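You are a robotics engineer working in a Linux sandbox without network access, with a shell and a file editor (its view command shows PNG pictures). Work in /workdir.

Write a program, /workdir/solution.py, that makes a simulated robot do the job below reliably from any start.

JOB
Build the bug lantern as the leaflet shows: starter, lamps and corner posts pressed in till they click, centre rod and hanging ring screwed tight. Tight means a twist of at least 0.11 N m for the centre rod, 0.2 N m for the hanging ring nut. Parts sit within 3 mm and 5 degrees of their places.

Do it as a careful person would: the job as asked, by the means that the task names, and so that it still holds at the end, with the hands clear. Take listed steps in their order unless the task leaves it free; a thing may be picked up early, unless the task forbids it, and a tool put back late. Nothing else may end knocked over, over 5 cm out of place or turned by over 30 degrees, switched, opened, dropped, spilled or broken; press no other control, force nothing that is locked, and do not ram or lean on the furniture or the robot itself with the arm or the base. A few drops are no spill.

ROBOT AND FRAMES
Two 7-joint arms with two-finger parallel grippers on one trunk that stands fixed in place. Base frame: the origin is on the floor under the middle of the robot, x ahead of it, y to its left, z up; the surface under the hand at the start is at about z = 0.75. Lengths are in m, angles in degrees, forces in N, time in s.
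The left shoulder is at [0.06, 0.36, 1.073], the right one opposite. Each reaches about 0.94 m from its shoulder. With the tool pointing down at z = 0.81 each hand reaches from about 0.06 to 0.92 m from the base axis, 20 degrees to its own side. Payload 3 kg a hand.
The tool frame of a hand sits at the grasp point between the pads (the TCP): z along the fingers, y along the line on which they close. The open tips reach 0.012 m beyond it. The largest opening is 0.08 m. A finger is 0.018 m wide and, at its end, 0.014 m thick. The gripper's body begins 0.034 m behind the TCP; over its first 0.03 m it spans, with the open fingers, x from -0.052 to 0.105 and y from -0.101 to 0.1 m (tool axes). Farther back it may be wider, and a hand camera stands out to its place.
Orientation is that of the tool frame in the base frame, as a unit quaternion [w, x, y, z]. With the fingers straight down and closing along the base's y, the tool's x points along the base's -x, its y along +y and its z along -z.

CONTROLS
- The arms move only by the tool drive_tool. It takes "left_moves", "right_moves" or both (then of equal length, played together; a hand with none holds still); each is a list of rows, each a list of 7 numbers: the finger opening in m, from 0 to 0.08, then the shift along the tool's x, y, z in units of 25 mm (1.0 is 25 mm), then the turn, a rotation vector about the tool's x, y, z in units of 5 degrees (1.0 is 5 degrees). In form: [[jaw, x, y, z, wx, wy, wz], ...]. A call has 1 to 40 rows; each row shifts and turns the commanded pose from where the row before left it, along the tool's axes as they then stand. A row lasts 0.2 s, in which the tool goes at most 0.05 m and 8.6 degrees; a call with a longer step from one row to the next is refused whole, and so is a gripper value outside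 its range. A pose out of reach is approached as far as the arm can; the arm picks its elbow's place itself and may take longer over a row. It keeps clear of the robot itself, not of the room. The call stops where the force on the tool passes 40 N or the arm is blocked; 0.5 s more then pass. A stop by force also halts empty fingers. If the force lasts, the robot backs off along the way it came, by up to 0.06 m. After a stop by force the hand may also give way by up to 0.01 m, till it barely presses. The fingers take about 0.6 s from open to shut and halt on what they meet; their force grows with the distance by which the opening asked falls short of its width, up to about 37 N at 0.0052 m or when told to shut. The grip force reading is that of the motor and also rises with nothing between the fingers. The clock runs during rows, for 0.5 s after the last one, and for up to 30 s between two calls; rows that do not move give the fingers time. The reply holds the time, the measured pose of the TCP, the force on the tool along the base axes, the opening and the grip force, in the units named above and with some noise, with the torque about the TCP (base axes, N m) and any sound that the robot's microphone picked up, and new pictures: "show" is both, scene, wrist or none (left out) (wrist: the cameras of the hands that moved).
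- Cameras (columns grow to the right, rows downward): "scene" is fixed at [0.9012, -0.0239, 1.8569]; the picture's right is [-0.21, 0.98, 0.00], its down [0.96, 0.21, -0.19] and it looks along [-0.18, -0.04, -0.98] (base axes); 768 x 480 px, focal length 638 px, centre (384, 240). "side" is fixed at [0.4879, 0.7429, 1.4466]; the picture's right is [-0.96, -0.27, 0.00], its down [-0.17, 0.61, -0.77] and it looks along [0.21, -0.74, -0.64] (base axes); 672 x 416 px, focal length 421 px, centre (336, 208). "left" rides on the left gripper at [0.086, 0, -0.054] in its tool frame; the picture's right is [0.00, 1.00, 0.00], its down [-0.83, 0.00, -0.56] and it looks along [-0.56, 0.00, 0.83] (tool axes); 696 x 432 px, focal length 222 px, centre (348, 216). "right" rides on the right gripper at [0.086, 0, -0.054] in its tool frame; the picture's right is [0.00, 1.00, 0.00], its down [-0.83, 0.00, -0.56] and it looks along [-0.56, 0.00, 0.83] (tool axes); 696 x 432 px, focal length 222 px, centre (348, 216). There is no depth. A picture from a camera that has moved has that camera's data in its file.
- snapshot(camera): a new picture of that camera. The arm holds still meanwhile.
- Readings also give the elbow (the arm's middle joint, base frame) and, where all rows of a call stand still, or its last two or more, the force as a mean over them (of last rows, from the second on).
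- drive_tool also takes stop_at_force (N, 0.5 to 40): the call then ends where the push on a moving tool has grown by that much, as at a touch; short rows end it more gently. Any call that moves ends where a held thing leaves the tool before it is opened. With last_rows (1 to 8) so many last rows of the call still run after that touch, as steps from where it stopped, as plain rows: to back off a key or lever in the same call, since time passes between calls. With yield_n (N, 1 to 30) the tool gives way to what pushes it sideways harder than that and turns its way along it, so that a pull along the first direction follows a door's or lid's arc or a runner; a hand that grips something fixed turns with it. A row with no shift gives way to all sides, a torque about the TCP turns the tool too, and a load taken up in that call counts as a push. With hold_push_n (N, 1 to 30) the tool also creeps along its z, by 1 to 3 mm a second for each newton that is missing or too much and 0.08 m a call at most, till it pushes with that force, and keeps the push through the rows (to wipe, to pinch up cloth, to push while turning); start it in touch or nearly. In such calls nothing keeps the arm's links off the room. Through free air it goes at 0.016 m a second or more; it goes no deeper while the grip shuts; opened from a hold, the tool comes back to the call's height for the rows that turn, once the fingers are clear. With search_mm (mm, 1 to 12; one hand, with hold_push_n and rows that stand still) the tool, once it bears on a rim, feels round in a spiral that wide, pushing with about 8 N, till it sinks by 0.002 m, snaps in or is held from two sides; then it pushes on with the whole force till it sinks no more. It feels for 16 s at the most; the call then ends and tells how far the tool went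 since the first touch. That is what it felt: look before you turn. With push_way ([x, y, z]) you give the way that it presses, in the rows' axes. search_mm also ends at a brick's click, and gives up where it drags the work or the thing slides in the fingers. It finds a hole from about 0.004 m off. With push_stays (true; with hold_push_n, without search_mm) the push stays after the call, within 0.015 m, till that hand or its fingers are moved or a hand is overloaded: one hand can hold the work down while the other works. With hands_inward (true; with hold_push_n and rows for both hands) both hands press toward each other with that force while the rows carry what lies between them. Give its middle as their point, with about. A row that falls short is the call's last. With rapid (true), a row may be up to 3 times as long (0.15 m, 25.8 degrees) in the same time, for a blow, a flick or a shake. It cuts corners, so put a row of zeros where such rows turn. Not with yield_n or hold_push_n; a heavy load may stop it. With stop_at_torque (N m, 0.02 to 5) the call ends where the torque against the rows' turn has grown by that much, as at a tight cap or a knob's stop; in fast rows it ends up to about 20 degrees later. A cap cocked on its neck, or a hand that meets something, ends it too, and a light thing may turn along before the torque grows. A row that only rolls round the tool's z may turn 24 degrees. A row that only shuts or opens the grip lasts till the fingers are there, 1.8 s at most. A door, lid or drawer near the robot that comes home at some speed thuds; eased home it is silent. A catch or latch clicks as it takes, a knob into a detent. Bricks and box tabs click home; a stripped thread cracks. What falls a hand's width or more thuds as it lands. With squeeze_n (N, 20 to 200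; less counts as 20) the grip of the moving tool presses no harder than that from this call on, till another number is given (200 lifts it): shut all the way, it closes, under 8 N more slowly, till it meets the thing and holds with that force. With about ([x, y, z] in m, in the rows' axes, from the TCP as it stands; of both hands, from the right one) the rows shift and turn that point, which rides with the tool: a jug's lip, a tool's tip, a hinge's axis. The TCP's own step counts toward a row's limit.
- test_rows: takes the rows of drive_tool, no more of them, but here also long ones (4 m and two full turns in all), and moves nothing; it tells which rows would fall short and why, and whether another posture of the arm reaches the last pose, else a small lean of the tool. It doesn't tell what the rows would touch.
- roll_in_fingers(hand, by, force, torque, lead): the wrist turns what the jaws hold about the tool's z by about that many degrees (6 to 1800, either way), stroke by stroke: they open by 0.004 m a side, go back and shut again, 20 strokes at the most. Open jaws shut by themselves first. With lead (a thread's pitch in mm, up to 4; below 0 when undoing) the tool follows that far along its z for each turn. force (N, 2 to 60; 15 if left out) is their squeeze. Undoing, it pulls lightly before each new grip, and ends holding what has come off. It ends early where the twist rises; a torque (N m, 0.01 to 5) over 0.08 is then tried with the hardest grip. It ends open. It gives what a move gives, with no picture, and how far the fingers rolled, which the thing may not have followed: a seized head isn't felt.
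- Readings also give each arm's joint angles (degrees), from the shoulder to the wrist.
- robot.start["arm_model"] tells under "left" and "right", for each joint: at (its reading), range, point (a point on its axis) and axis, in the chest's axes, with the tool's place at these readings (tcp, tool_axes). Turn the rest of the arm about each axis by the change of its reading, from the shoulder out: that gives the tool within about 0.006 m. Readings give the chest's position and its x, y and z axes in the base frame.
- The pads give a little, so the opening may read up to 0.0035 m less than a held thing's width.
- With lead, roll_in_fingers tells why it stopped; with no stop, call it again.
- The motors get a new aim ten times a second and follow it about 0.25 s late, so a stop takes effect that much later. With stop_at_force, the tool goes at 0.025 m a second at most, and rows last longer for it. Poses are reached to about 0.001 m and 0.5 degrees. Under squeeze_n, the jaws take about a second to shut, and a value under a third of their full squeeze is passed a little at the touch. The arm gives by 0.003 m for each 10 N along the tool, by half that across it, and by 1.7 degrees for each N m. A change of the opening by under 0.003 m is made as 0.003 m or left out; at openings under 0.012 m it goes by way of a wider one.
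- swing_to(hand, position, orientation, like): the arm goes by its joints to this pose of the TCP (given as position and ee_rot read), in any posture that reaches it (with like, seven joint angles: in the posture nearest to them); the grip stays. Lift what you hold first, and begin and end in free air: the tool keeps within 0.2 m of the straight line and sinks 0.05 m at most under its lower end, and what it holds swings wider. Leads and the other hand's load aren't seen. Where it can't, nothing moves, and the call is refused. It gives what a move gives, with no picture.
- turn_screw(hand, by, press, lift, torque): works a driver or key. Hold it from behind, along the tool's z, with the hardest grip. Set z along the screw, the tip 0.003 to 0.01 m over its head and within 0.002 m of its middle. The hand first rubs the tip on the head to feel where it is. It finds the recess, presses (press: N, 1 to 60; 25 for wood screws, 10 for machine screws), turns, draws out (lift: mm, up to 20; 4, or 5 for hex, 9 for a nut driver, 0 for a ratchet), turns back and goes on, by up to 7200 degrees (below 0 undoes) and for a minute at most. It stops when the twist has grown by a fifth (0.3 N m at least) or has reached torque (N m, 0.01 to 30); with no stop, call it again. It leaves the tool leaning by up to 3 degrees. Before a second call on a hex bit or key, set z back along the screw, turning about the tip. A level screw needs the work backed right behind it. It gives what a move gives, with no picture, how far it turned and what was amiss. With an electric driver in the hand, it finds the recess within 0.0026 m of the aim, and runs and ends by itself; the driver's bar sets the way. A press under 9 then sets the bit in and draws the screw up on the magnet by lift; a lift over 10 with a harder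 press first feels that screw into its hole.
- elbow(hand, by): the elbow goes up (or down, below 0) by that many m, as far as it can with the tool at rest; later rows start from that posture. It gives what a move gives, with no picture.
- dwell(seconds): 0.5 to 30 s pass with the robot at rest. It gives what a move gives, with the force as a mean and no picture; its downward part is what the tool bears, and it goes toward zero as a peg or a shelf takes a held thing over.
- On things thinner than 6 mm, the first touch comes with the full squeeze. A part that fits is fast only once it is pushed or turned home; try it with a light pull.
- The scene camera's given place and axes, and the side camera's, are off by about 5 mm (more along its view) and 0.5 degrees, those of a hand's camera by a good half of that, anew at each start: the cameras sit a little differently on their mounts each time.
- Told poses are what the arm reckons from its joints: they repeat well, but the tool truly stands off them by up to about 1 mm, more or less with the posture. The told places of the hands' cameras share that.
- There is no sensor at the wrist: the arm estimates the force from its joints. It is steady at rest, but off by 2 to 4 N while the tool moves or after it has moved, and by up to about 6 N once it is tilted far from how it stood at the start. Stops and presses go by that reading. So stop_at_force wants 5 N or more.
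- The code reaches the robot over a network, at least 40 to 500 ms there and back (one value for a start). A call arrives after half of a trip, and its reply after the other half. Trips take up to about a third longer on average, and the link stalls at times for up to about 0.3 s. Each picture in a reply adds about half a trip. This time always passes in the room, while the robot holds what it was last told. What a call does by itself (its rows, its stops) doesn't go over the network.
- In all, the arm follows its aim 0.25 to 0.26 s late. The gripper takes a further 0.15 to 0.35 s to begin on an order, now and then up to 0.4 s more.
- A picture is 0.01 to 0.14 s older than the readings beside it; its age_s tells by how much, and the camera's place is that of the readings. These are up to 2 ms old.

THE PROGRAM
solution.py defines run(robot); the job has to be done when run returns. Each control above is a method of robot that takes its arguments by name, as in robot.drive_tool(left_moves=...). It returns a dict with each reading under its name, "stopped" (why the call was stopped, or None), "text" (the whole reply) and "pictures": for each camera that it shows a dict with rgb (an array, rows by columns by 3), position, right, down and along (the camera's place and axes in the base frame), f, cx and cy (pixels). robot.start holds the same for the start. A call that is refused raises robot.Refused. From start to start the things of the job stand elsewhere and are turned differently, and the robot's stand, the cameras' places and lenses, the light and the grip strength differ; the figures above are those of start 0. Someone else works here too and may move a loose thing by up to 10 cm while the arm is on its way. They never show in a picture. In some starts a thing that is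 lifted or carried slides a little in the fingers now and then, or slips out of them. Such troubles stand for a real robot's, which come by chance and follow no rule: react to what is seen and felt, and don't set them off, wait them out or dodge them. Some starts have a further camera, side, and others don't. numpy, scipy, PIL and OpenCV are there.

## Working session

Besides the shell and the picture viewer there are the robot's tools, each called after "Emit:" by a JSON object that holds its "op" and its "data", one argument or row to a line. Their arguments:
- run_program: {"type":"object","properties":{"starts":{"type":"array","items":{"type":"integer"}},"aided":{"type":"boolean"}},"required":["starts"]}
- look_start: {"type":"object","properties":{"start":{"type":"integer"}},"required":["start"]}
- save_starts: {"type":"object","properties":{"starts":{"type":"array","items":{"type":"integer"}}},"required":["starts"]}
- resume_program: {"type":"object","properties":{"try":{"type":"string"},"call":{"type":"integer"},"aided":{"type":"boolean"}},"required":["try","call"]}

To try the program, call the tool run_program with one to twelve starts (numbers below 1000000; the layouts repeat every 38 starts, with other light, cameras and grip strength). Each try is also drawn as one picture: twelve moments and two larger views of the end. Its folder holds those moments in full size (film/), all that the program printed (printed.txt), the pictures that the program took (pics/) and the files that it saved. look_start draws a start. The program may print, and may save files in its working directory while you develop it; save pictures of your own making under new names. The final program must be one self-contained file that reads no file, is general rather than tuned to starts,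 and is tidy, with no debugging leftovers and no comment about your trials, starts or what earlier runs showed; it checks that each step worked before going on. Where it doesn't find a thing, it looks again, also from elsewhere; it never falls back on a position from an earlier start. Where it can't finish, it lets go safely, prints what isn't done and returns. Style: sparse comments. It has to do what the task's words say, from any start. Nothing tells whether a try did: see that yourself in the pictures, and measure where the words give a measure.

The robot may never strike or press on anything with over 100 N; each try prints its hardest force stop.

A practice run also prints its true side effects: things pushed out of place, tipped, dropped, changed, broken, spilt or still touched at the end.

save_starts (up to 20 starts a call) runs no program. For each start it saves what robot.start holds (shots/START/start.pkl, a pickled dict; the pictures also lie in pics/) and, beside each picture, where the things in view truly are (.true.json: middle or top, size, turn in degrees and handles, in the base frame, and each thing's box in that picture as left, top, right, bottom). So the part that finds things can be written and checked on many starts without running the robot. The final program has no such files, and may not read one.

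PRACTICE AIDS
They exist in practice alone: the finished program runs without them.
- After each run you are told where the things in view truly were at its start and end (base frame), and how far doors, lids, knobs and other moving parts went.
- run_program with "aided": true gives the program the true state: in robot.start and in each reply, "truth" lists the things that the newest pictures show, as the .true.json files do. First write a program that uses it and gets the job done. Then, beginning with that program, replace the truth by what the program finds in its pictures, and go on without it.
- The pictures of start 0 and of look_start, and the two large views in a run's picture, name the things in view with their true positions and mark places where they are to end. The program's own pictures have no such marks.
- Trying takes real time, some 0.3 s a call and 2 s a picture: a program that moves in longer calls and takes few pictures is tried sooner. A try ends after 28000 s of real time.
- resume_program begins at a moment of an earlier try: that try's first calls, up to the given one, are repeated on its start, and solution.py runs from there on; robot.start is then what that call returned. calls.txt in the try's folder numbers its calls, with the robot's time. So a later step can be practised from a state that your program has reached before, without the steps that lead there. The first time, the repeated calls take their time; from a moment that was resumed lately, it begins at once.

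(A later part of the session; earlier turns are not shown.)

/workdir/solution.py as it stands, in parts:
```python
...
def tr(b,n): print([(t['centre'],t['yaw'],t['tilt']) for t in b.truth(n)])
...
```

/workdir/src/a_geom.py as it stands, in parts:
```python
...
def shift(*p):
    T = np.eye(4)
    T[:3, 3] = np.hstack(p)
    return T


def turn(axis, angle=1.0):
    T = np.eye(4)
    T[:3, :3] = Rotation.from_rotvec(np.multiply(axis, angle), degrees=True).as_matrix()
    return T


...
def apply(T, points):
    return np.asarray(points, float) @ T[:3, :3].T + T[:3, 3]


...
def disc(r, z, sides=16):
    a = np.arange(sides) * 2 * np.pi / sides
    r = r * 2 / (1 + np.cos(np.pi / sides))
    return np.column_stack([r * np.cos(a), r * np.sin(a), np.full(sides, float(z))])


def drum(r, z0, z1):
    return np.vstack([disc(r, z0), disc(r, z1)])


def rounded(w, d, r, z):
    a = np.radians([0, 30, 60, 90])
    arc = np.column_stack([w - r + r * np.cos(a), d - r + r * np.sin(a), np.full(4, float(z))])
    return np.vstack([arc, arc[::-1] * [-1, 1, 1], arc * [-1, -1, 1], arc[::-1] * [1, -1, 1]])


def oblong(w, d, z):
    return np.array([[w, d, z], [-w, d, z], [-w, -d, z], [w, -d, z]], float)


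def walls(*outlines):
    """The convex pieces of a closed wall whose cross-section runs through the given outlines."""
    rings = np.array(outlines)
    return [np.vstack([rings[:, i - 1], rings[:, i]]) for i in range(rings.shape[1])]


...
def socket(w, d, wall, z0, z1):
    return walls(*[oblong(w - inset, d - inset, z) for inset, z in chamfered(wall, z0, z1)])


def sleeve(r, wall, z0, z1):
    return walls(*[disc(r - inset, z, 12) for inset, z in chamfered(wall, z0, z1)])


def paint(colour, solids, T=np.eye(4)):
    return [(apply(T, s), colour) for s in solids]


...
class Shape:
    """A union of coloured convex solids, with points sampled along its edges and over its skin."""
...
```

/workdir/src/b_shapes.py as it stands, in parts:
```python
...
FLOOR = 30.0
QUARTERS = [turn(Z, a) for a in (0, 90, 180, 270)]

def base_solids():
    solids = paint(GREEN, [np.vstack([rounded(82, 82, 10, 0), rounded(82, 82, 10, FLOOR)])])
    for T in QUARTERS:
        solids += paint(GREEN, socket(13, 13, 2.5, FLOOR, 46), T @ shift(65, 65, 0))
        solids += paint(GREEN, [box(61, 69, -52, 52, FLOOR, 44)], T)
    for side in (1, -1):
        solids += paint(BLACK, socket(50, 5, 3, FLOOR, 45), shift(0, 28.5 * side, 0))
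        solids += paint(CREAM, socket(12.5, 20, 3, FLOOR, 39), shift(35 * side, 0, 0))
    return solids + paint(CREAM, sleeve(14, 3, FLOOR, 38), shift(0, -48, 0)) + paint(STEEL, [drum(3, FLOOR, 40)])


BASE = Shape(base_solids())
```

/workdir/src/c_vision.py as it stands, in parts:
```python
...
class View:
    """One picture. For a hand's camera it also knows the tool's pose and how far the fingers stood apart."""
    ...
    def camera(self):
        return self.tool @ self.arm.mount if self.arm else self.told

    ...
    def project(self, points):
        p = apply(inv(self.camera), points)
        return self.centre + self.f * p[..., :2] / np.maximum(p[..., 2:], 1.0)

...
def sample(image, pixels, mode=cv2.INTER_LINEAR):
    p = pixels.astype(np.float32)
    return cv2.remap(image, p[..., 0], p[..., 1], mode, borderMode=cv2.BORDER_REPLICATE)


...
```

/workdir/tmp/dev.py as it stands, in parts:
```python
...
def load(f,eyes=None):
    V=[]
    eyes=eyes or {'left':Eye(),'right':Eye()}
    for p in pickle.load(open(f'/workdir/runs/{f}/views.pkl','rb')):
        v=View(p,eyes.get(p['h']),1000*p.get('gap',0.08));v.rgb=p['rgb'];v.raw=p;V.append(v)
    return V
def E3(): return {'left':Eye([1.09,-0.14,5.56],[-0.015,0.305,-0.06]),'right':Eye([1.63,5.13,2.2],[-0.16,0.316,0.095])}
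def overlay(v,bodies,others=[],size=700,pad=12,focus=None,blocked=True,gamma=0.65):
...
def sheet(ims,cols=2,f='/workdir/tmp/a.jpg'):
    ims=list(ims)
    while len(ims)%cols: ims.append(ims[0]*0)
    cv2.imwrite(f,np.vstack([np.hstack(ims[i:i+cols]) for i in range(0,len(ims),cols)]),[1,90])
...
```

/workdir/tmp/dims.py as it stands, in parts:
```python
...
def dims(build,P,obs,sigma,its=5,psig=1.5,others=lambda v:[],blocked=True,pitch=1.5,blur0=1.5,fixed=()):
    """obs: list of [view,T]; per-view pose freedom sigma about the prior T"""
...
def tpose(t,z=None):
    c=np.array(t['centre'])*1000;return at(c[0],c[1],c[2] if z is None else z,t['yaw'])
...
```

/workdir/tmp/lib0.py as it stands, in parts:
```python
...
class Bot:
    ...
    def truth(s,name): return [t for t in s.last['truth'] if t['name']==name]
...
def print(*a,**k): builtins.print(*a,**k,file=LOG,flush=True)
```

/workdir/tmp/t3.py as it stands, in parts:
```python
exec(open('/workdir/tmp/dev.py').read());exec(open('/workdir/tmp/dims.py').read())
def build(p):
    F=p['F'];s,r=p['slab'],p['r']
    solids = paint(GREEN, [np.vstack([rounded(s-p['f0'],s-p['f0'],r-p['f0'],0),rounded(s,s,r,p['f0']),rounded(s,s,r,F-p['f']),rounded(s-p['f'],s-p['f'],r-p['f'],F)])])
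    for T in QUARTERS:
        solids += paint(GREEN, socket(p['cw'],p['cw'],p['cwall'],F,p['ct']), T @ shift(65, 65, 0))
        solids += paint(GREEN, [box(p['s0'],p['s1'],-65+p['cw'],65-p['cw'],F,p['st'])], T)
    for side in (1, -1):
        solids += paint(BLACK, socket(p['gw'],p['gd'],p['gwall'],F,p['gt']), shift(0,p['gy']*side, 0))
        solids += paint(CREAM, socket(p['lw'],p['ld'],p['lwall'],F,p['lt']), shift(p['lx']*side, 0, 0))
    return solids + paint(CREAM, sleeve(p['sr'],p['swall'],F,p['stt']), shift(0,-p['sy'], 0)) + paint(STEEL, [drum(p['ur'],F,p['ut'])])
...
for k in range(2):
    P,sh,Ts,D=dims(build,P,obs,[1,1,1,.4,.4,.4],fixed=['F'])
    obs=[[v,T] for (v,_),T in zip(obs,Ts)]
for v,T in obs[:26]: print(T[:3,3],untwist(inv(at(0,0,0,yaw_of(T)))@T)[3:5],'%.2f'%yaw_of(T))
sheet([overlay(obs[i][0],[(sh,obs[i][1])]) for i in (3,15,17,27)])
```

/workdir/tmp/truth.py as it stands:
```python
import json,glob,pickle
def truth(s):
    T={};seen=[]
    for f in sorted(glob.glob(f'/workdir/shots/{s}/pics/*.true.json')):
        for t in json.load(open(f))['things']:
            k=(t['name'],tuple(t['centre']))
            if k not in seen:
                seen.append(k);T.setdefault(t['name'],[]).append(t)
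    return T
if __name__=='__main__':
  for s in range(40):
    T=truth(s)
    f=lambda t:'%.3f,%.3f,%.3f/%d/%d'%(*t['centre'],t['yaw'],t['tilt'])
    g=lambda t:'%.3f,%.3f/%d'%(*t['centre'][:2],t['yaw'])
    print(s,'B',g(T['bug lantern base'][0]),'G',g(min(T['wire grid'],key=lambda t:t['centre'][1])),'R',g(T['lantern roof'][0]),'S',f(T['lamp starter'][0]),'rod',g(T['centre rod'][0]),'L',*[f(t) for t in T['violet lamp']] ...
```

View /workdir/tmp/a.jpg

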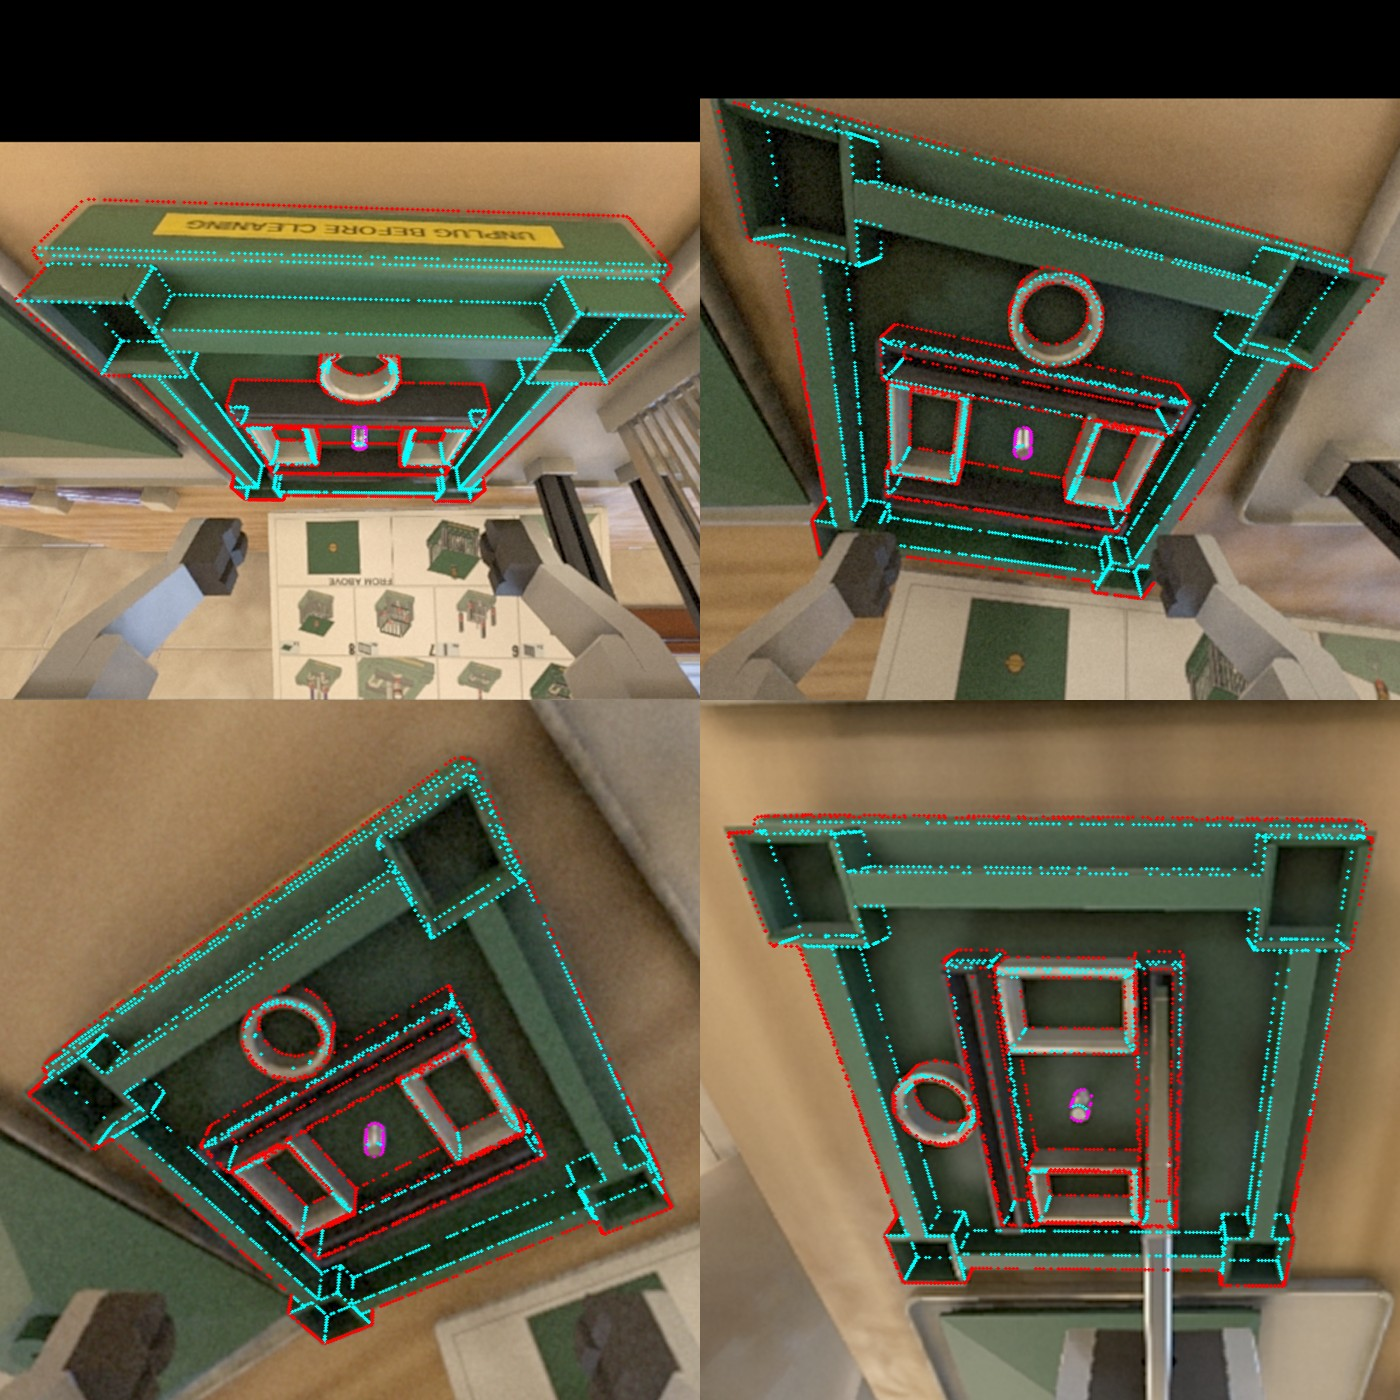

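```bash
cd /workdir; python3 - <<'E'
import json,glob,pickle,numpy as np
d=json.load(open(glob.glob('shots/0/pics/*scene.true.json')[0]));print(d.keys());
seen=set()
for t in d['things']:
    if t['name'] not in seen: seen.add(t['name']);print({k:v for k,v in t.items() if k!='box'})
for s,n in ((79,'corner post'),(79,'guard panel'),(117,'wire grid'),(41,'lamp starter'),(3,'centre rod')):
    v=pickle.load(open(f'runs/009_start{s}/views.pkl','rb'))[-1];T=v['truth'];b=[t for t in T if t['name']=='bug lantern base'][0]
    a=np.radians(b['yaw']);R=np.array([[np.cos(a),np.sin(a),0],[-np.sin(a),np.cos(a),0],[0,0,1]])
    print(b['centre'],b['yaw'],[(n,(R@(np.array(t['centre'])-[*b['centre'][:2],.75])*1000).round(1),t['yaw'],t['tilt']) for t in T if t['name']==n and abs(t['centre'][1]-b['centre'][1])<.1])
E
ls start0 start0/pics; cat start0/pics/000_scene.json | head -c 600
```

```text
dict_keys(['time_s', 'things'])
{'name': 'bug lantern base', 'centre': [0.753, -0.001, 0.773], 'size': [0.164, 0.164, 0.046], 'yaw': -80.0, 'tilt': 0, 'foot_top_z': [0.75, 0.796]}
{'name': 'guard panel', 'centre': [0.668, 0.408, 0.806], 'size': [0.12, 0.003, 0.104], 'yaw': 0.0, 'tilt': 0, 'foot_top_z': [0.754, 0.858]}
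{'name': 'wire grid', 'centre': [0.668, 0.204, 0.804], 'size': [0.09, 0.003, 0.1], 'yaw': 0.0, 'tilt': 0, 'foot_top_z': [0.754, 0.854]}
{'name': 'lantern roof', 'centre': [0.685, -0.212, 0.772], 'size': [0.168, 0.168, 0.036], 'yaw': 0.0, 'tilt': 0, 'foot_top_z': [0.754, 0.79]}
{'name': 'corner post', 'centre': [0.795, 0.16, 0.814], 'size': [0.02, 0.02, 0.12], 'yaw': 0.0, 'tilt': 0, 'foot_top_z': [0.754, 0.874]}
{'name': 'violet lamp', 'centre': [0.909, -0.415, 0.758], 'size': [0.018, 0.032, 0.105], 'yaw': 38.0, 'tilt': 92, 'foot_top_z': [0.747, 0.769]}
{'name': 'lamp starter', 'centre': [0.62, -0.405, 0.771], 'size': [0.021, 0.021, 0.034], 'yaw': 0.0, 'tilt': 0, 'foot_top_z': [0.754, 0.788]}
{'name': 'centre rod', 'centre': [0.805, -0.325, 0.834], 'size': [0.018, 0.018, 0.16], 'yaw': 0.0, 'tilt': 0, 'foot_top_z': [0.754, 0.914]}
[0.693, 0.056, 0.773] -91.0 [('corner post', array([-65.2,  65.9,  91. ]), -2.0, 0), ('corner post', array([-65.9, -66.2,  91. ]), -4.0, 0)]
[0.693, 0.056, 0.773] -91.0 [('guard panel', array([-65. ,   0.9,  96. ]), -1.0, 0)]
[0.693, 0.056, 0.773] -91.0 [('wire grid', array([ 0.5, 29. , 80. ]), -91.0, 0)]
[0.693, 0.056, 0.773] -91.0 [('lamp starter', array([ -0.2, -48. ,  47. ]), 0.0, 0)]
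[0.693, 0.055, 0.773] -92.0 [('centre rod', array([  0.,   0., 110.]), 5.0, 0)]
start0:
pics

start0/pics:
000_left.json
000_left.png
000_right.json
000_right.png
000_scene.json
000_scene.png
000_side.json
000_side.png
{"position": [0.9012, -0.0239, 1.8569], "right": [-0.2113, 0.9774, 0.0], "down": [0.9599, 0.2075, -0.1882], "along": [-0.184, -0.0398, -0.9821], "f": 637.9, "cx": 384.0, "cy": 240.0, "age_s": 0.104}
```

```bash
cd /workdir; sed -i "s/shift(65, 65, 0)/shift(66,66,0)/; s/-65+p\['cw'\],65-p\['cw'\]/-66+p['cw'],66-p['cw']/; s/^P=dict.*/P=dict(F=30,slab=82,r=4,f0=3,f=2,cw=13.5,cwall=3,ct=45.5,s0=62,s1=70,st=44,gw=48.5,gd=5,gwall=3,gt=43,gy=28,lw=12.5,ld=19.5,lwall=3,lt=43,lx=34,sr=13.5,swall=3,stt=41,sy=48,ur=3,ut=41)/; s/fixed=\['F'\]/fixed=['F','cwall','gd','gwall','r','f0'],psig=.7,blur0=1.0/" tmp/t3.py; python3 - <<'E'
s=open('/workdir/tmp/t3.py').read()
s=s.replace("obs=[]\n","obs=[];BASE=Shape(build(P))\n").replace("(3,15,17,27)","(1,14,27,29)")
open('/workdir/tmp/t3.py','w').write(s)
E
python3 tmp/t3.py
```

```text
slab=81.50(0.03), f=1.67(0.05), cw=13.30(0.02), ct=43.77(0.06), s0=62.30(0.04), s1=70.05(0.04), st=43.66(0.06), gw=48.52(0.06), gt=42.04(0.06), gy=28.53(0.03), lw=12.48(0.03), ld=19.51(0.04), lwall=3.19(0.05), lt=43.08(0.06), lx=34.07(0.03), sr=13.37(0.04), swall=2.82(0.07), stt=40.82(0.09), sy=48.11(0.05), ur=3.10(0.08), ut=41.04(0.29) q 0.579
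slab=81.27(0.04), f=1.43(0.05), cw=13.32(0.02), ct=43.51(0.06), s0=62.30(0.05), s1=70.04(0.04), st=43.53(0.06), gw=48.53(0.06), gt=41.93(0.06), gy=28.50(0.03), lw=12.48(0.03), ld=19.48(0.04), lwall=3.18(0.05), lt=43.09(0.06), lx=34.07(0.03), sr=13.31(0.04), swall=2.85(0.08), stt=41.00(0.09), sy=48.07(0.05), ur=3.18(0.09), ut=40.90(0.40) q 0.575
[693.07  55.75 749.47] [-0.17  0.39] -91.61
[692.58  55.46 749.86] [-0.09  0.45] -91.58
[693.04  56.27 749.26] [-0.04  0.38] -91.51
[693.08  54.09 749.47] [0.17 0.16] -91.64
[692.71  54.75 750.01] [0.26 0.28] -91.61
[692.56  54.21 749.75] [0.28 0.13] -91.62
[692.87  55.13 748.95] [-0.01  0.06] -91.62
[692.27  54.64 750.1 ] [0.18 0.09] -91.55
[692.11  54.78 750.46] [0.2  0.04] -91.60
[690.98  53.96 749.22] [-0.2  -0.21] -91.76
[692.75  54.57 749.43] [0.27 0.34] -91.61
[693.3   55.91 749.75] [-0.07  0.43] -91.62
[692.17  56.58 749.96] [-0.24  0.07] -91.57
[693.14  54.29 749.4 ] [0.22 0.26] -91.74
[760.56  47.42 751.03] [-0.14 -0.17] -102.52
[759.87  47.54 751.35] [-0.13 -0.25] -102.55
[760.2   47.6  751.14] [0.14 0.02] -102.51
[760.33  47.09 750.92] [ 0.21 -0.07] -102.53
[759.77  46.95 751.14] [-0.15 -0.27] -102.53
[757.48  46.81 749.49] [ 0.69 -0.54] -102.08
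[759.27  48.11 750.64] [-0.22  0.24] -102.53
[759.33  47.75 750.75] [-0.06  0.12] -102.35
[759.57  47.07 751.14] [-0.34  0.12] -102.52
[760.54  47.32 750.76] [-0.07 -0.04] -102.47
[760.2   47.51 751.38] [-0.37 -0.17] -102.46
[760.31  47.39 751.34] [ 0.09 -0.21] -102.65
```

```bash
cd /workdir; python3 - <<'E'
s=open('src/b_shapes.py').read()
a=s.index('def base_solids')
s=s[:a]+'''def base_solids():
    slab = [rounded(78.5, 78.5, 1, 0), rounded(81.5, 81.5, 4, 3), rounded(81.5, 81.5, 4, 28.5), rounded(80, 80, 2.5, FLOOR)]
    solids = paint(GREEN, [np.vstack(slab)])
    for T in QUARTERS:
        solids += paint(GREEN, socket(13.3, 13.3, 3, FLOOR, 44), T @ shift(66, 66, 0))
        solids += paint(GREEN, [box(62.2, 70, -52.7, 52.7, FLOOR, 43.7)], T)
    for side in (1, -1):
        solids += paint(BLACK, socket(48.5, 5, 3, FLOOR, 42), shift(0, 28.5 * side, 0))
        solids += paint(CREAM, socket(12.5, 19.5, 3.1, FLOOR, 43), shift(34 * side, 0, 0))
    return solids + paint(CREAM, sleeve(13.4, 2.8, FLOOR, 41), shift(0, -48, 0)) + paint(STEEL, [drum(3.1, FLOOR, 41)])


BASE = Shape(base_solids())
'''
open('src/b_shapes.py','w').write(s)
E
cat > tmp/t4.py <<'E'
exec(open('/workdir/tmp/dev.py').read());exec(open('/workdir/tmp/dims.py').read())
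V=load('005_start3',E3());Tr=tr.truth(3)
for k,v in Tr.items(): print(k,[(t['centre'],t['yaw'],t['tilt']) for t in v])
print([(i,*v.camera[:3,3].round().astype(int).tolist()) for i,v in enumerate(V) if i>12])
def ortho(v,O,ex,ey,w,h,res):
    a,b=np.meshgrid(np.arange(-w,w,res),np.arange(h,-h,-res));P=np.array(O,float)+a[...,None]*ex+b[...,None]*ey
    im=sample(v.rgb[:,:,::-1].copy(),v.project(P),cv2.INTER_CUBIC);im=(255*(im/255.)**.65).astype(np.uint8)
    for x in range(-300,301,10):
        for y in range(-300,301,10): cv2.circle(im,(int((x+w)/res),int((h-y)/res)),2 if x%50==0 and y%50==0 else 1,(0,0,255),-1)
    return im
if __name__=='__main__': sheet([cv2.putText(cv2.resize(v.rgb[:,:,::-1],None,fx=.33,fy=.33,interpolation=cv2.INTER_AREA),str(i+13),(5,20),0,.6,(0,255,255),2) for i,v in enumerate(V[13:])],6)
E
python3 tmp/t4.py
```

```text
bug lantern base [([0.693, 0.056, 0.773], -91.0, 0)]
guard panel [([0.668, 0.458, 0.806], 0.0, 0), ([0.668, 0.408, 0.806], 0.0, 0), ([0.668, 0.358, 0.806], 0.0, 0), ([0.668, 0.308, 0.806], 0.0, 0)]
wire grid [([0.668, 0.254, 0.804], 0.0, 0), ([0.668, 0.204, 0.804], 0.0, 0)]
lantern roof [([0.685, -0.162, 0.772], 0.0, 0)]
corner post [([0.795, 0.21, 0.814], 0.0, 0), ([0.795, 0.29, 0.814], 0.0, 0), ([0.795, 0.37, 0.814], 0.0, 0), ([0.795, 0.45, 0.814], 0.0, 0)]
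violet lamp [([0.874, -0.203, 0.758], -99.0, 92), ([0.879, -0.329, 0.758], -112.0, 92)]
lamp starter [([0.62, -0.355, 0.771], 0.0, 0)]
centre rod [([0.805, -0.275, 0.834], 0.0, 0)]
[(13, 724, 213, 963), (14, 760, 272, 963), (15, 758, 151, 964), (16, 698, 212, 931), (17, 724, 372, 963), (18, 760, 432, 963), (19, 759, 309, 963), (20, 698, 372, 930), (21, 586, 231, 961), (22, 656, 232, 999), (23, 629, 302, 959), (24, 626, 160, 960), (25, 541, 232, 931), (26, 586, 402, 959), (27, 656, 400, 999), (28, 628, 472, 960), (29, 626, 330, 961), (30, 542, 402, 930), (31, 642, 59, 926), (32, 617, -163, 888), (33, 677, -162, 922), (34, 576, -162, 837), (35, 557, -355, 873), (36, 511, -355, 820), (37, 618, -420, 874), (38, 600, -305, 984), (39, 709, -305, 1015), (40, 442, -478, 937), (41, 742, -274, 999), (42, 700, -275, 955), (43, 756, -356, 972), (44, 517, -203, 936), (45, 626, -294, 954), (46, 522, -329, 937), (47, 614, -329, 954), (48, 640, -276, 895), (49, 640, -275, 855), (50, 649, -274, 843)]
```

View /workdir/tmp/a.jpg

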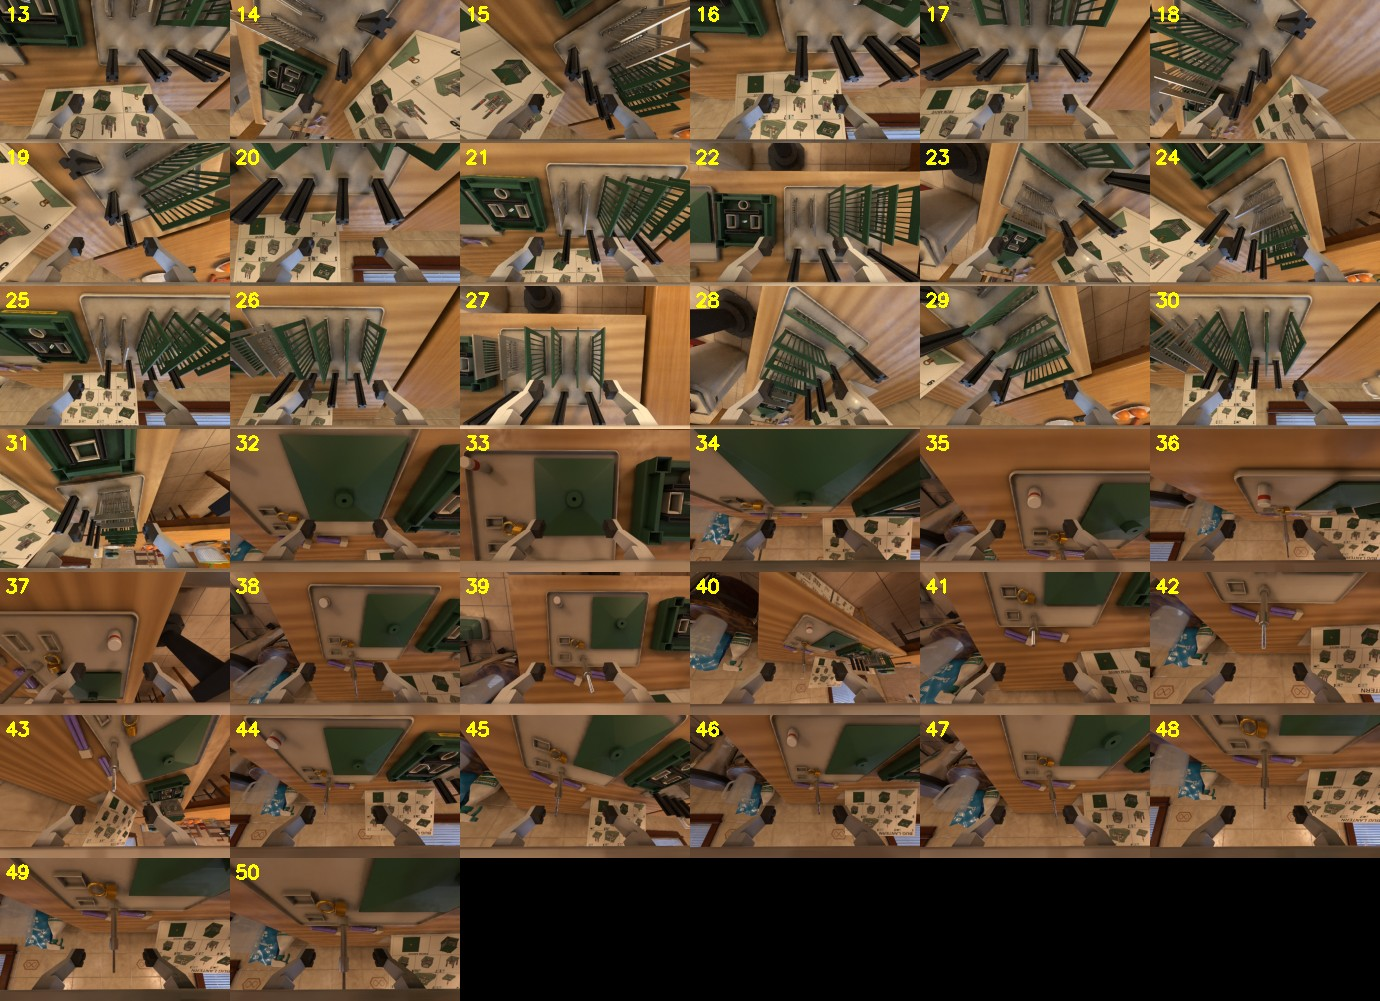

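```bash
cd /workdir; cat > tmp/t5.py <<'E'
__name__='x';exec(open('/workdir/tmp/t4.py').read())
W=load('009_start79');W2=load('009_start117')
a=ortho(V[22],(700,300,762),Y,-X,210,150,.6);b=ortho(V[39],(700,-250,762),Y,-X,210,150,.6)
c=ortho(V[28],(668,458,804),X,Z,70,62.5,.25);d=ortho(V[24],(668,204,804),X,Z,70,62.5,.25)
e=ortho(V[49],(805,-275,834),Y,Z,35,87.5*1,.35)[:500];e=cv2.resize(e,(200,500));f=ortho(V[36],(620,-355,771),Y,Z,16,100,.4)[:500,:80]
cv2.imwrite('tmp/a.jpg',np.vstack([np.hstack([a,b]),np.hstack([c,d,e,f])]),[1,90])
E
python3 tmp/t5.py >/dev/null
```

```text
(no output)
```

View /workdir/tmp/a.jpg

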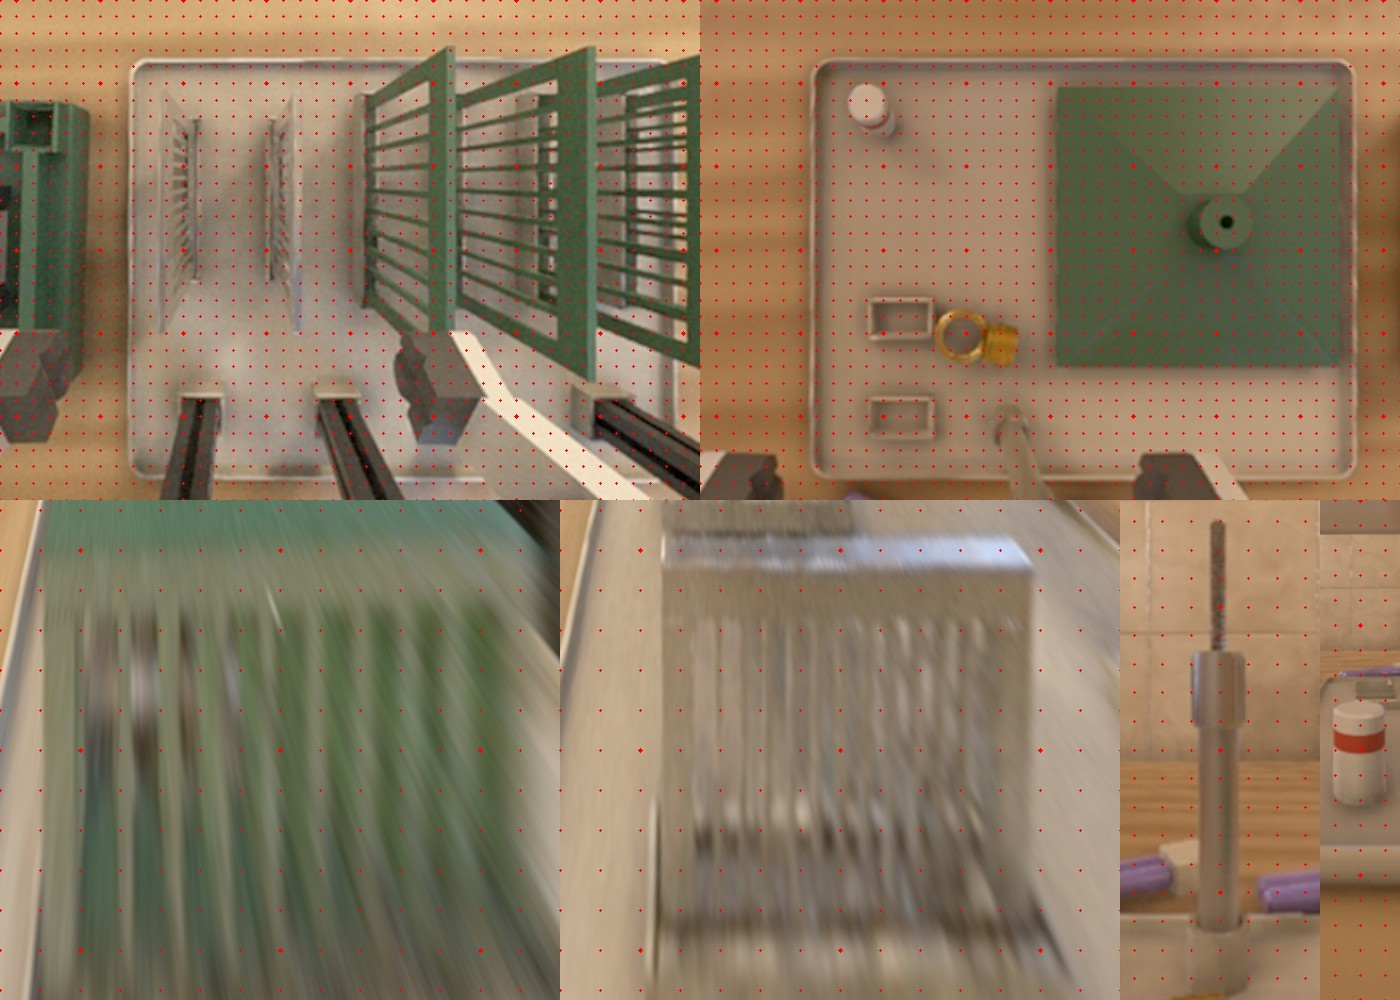

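```bash
cd /workdir; cat > tmp/t6.py <<'E'
__name__='x';exec(open('/workdir/tmp/t4.py').read())
def tray(p):
    w,d,r,t,h=p['w'],p['d'],p['r'],p['t'],p['h']
    return paint(GREY,[np.vstack([rounded(w-t,d-t,r-t,0),rounded(w-t,d-t,r-t,4)])]+walls(rounded(w,d,r,0),rounded(w,d,r,h),rounded(w-t,d-t,r-t,h),rounded(w-t,d-t,r-t,0)))
def post(p):
    g,c=p['g'],p['c'];return paint(BLACK,[box(-c,c,-c,c,0,120)]+[apply(T,box(g,10,g,10,0,120)) for T in QUARTERS])
def plate(col,w,h,side,top,bot,n,bw):
    s=[box(-w,w,-1.5,1.5,0,bot),box(-w,w,-1.5,1.5,h-top,h),box(-w,side-w,-1.5,1.5,bot,h-top),box(w-side,w,-1.5,1.5,bot,h-top)]
    return paint(col,s+[box(x-bw,x+bw,-1.2,1.2,bot,h-top) for x in np.linspace(side-w,w-side,n+2)[1:-1]])
def mv(s,T): return [(apply(T,a),c) for a,c in s]
def left(p):
    s=tray(p)
    for y in (-120,-40,40,120): s+=paint(GREY,socket(p['pw'],p['pw'],3,4,p['ph']),shift(85,y,0))+mv(post(p),shift(85,y,4))
    for y in (-126,-76): s+=paint(GREY,socket(p['gw'],p['gd'],3,4,p['gh']),shift(-42,y,0))+mv(plate(STEEL,45,100,p['gside'],p['gtop'],14,0,.8),shift(-42,y,4))
    for y in (-22,28,78,128): s+=paint(GREY,socket(p['gw']+15,p['gd'],3,4,p['gh']),shift(-42,y,0))+mv(plate(GREEN,60,104,p['side'],p['top'],p['bot'],8,p['bw']),shift(-42,y,4))
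    return s
P=dict(w=125,d=163,r=12,t=3,h=14,g=2.5,c=4.5,pw=13.5,ph=18,gw=48.5,gd=5,gh=16,gside=8,gtop=14,side=9,top=14,bot=14,bw=1.5)
sh=Shape(left(P));obs=[]
for v in V[13:32]+load('009_start79')[8:9]+load('009_start117')[:1]:
    T,q,H=fit(sh,at(710,330,750),[v],[],[2,2,2,.5,.5,.5]);obs.append([v,T])
P,sh,Ts,D=dims(left,P,obs,[1,1,1,.3,.3,.3],its=4,pitch=3,psig=3,blur0=2)
ims=[overlay(obs[i][0],[(sh,Ts[i])],focus=apply(Ts[i],box(-100,50,-150,30,0,100)) if i==8 else apply(Ts[i],box(60,110,-150,-20,0,120))) for i in (8,3)]
def roof(p):
    e=p['e'];return paint(GREEN,[np.vstack([oblong(84,84,0),oblong(84,84,e),oblong(p['k'],p['k'],p['kh'])])]+walls(*[disc(r,z,16) for r,z in ((p['br'],p['kh']-3),(p['br'],36),(p['hr'],36),(p['hr'],p['kh']-3))]))
def rod(p): return paint(STEEL,[drum(p['r1'],0,p['z1']),drum(p['r2'],p['z1'],p['z2']),drum(p['r3'],p['z2'],160)])
def starter(p): return paint(CREAM,[drum(p['sr'],0,p['b0']),drum(p['sr'],p['b1'],34)])+paint(RED,[drum(p['sr'],p['b0'],p['b1'])])
def right(p):
    s=tray(p)+mv(roof(p),shift(-25,68,4))+mv(rod(p),shift(95,-45,4))+mv(starter(p),shift(-90,-125,4))+paint(GREY,sleeve(p['rr'],3,4,p['rh']),shift(95,-45,0))
    for x in (30,90): s+=paint(GREY,socket(p['lw'],p['ld'],3,4,p['lh']),shift(x,p['ly'],0))
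    return s
Q=dict(w=P['w'],d=P['d'],r=P['r'],t=P['t'],h=P['h'],e=4,k=12,kh=20,br=14,hr=3.5,r1=7,r2=9,r3=2.5,z1=88,z2=114,sr=10.5,b0=19.5,b1=27,rr=10.5,rh=24,lw=12.5,ld=19.5,lh=14,ly=-110)
sh=Shape(right(Q));obs=[]
for v in V[32:51]:
    T,q,H=fit(sh,at(710,-230,750),[v],[],[2,2,2,.5,.5,.5]);obs.append([v,T])
Q,sh,Ts,D=dims(right,Q,obs,[1,1,1,.3,.3,.3],its=4,pitch=2,psig=3,blur0=2)
ims+=[overlay(obs[i][0],[(sh,Ts[i])],focus=apply(Ts[i],f)) for i,f in ((5,box(-110,110,-150,0,0,30)),(17,box(20,110,-120,60,0,160)))]
sheet(ims)
E
time python3 tmp/t6.py | tail -2
```

```text
w=125.09(0.07), d=164.93(0.09), r=13.06(0.29), t=0.08(0.07), h=10.84(0.11), g=2.58(0.06), c=5.18(0.18), pw=13.22(0.07), ph=19.48(0.15), gw=47.59(0.11), gd=4.37(0.05), gh=20.55(0.11), gside=7.75(0.10), gtop=13.72(0.12), side=7.87(0.03), top=13.53(0.09), bot=10.79(0.28), bw=1.46(0.02) q 0.623
w=124.96(0.07), d=163.75(0.09), r=13.08(0.19), t=-0.02(0.05), h=11.68(0.08), e=8.46(0.09), k=12.00(3.00), kh=20.00(3.00), br=13.78(0.11), hr=3.64(0.24), r1=6.86(0.08), r2=9.38(0.09), r3=2.53(0.08), z1=89.19(0.34), z2=114.72(0.22), sr=10.23(0.08), b0=20.65(0.17), b1=27.42(0.18), rr=10.91(0.12), rh=24.93(0.16), lw=11.96(0.08), ld=19.49(0.08), lh=12.14(0.11), ly=-110.05(0.10) q 0.599
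real	0m33.413s
user	0m36.327s
sys	0m2.263s
```

View /workdir/tmp/a.jpg

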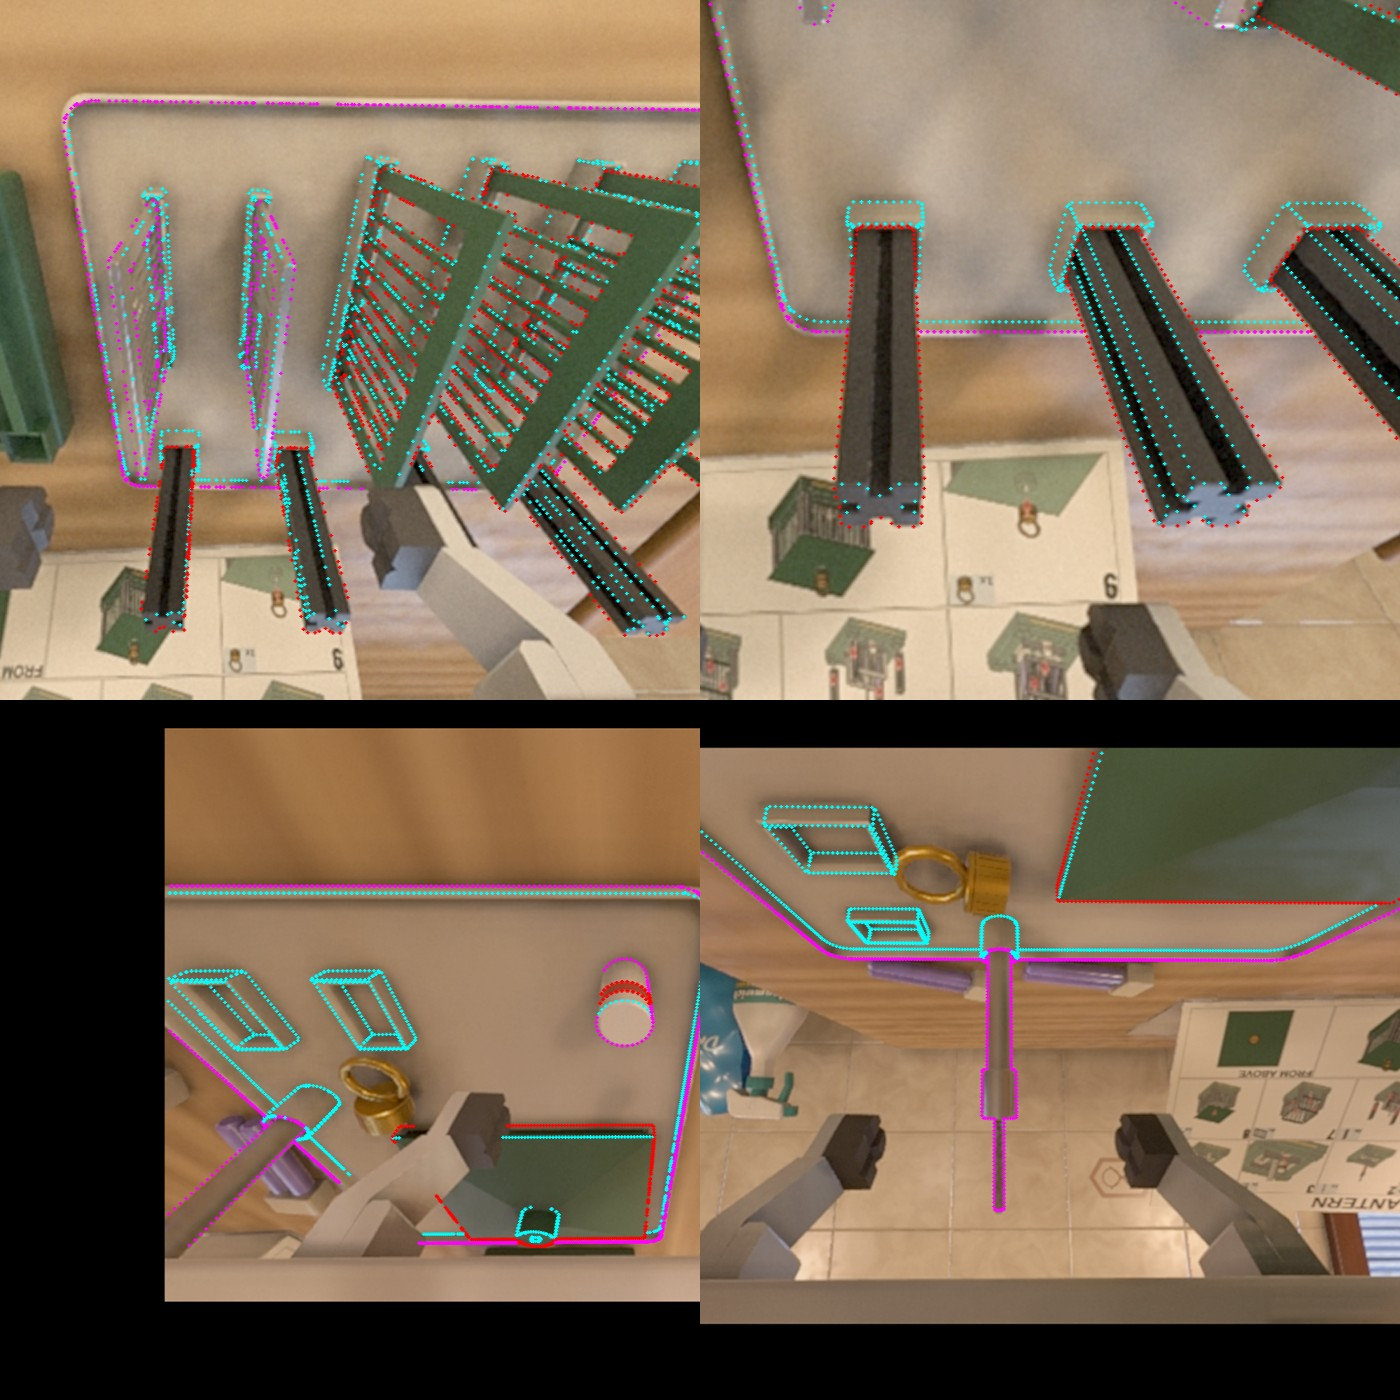

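```bash
cd /workdir; cat > tmp/t7.py <<'E'
__name__='x';exec(open('/workdir/tmp/t4.py').read())
def lamp(p):
    r=p['r'];tube=np.vstack([disc(r,p['c'],12),disc(r,105-r,12),disc(r*.75,105-r*.35,12),disc(r*.3,105,12)])
    return paint(CREAM,[box(-p['a'],p['a'],-p['b'],p['b'],0,p['c'])])+paint(VIOLET,[tube+[0,p['y'],0],tube-[0,p['y'],0]])
def lying(t):
    c=np.array(t['centre'])*1000;return at(*c,t['yaw'])@turn(Y,t['tilt'])@shift(0,0,-52.5)
P=dict(r=6.3,c=24,a=9,b=16,y=7.5);sh=Shape(lamp(P));obs=[]
for v in [V[i] for i in (41,43,45,47,48,49,42,39)]+load('009_start231')+load('009_start3')[:3]+load('009_start79')[1:3]:
    for t in Tr['violet lamp']:
        T,q,H=fit(sh,lying(t),[v],[],[2,3,3,2,.5,.5])
        if q>.4: obs.append([v,T])
for s in range(38):
    d=pickle.load(open(f'shots/{s}/start.pkl','rb'));v=View(d['pictures']['right'],Eye(),80);v.rgb=d['pictures']['right']['rgb']
    for t in tr.truth(s)['violet lamp']:
        if t['tilt']<5:
            T,q,H=fit(sh,tpose(t)@shift(0,0,-52.5),[v],[],[4,4,4,.5,.5,2])
            if q>.5: obs.append([v,T])
print(len(obs));P,sh,Ts,D=dims(lamp,P,obs,[1,1,1,.5,.5,.5],its=4,pitch=1.5,psig=2)
ims=[overlay(obs[i][0],[(sh,Ts[i])],size=460) for i in (0,2,-1)]
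def ring(p):
    hoop=[disc(p['R']+p['w']*np.cos(a),p['w']*np.sin(a),14) for a in np.arange(8)*np.pi/4]
    return paint(BRASS,[drum(p['nr'],0,p['nh'])])+paint(BRASS,walls(*hoop),shift(0,0,p['zc'])@turn(Y,90))
Q=dict(R=13,w=2.5,nr=12,nh=16,zc=31);sh=Shape(ring(Q),1.5)
W=[V[i] for i in (37,39,41,43,48,49,50,33,38)]
T0=at(757,-273,766,-99)@turn(Y,100)
T,q,H=fit(sh,T0,W,[],[4,4,4,8,8,8]);T,q,H=fit(sh,T,W,[],[2,2,2,4,4,8]);print(q,T.round(2))
obs=[[v,T] for v in W];Q,sh,Ts,D=dims(ring,Q,obs,[1,1,1,1,1,1],its=5,pitch=1,psig=2)
ims+=[overlay(obs[i][0],[(sh,Ts[i])],size=460) for i in (0,5,6)]
sheet(ims,3)
E
time python3 tmp/t7.py | tail -7
```

```text
50
r=6.24(0.03), c=23.56(0.09), a=8.38(0.08), b=15.82(0.08), y=7.17(0.05) q 0.678
0.556678043157965 [[   0.01    0.98   -0.22  756.83]
 [  -0.02   -0.22   -0.98 -273.56]
 [  -1.      0.01    0.01  765.78]
 [   0.      0.      0.      1.  ]]
R=13.61(0.05), w=2.09(0.03), nr=11.95(0.08), nh=16.57(0.15), zc=30.80(0.12) q 0.584
real	0m15.331s
user	0m15.587s
sys	0m2.927s
```

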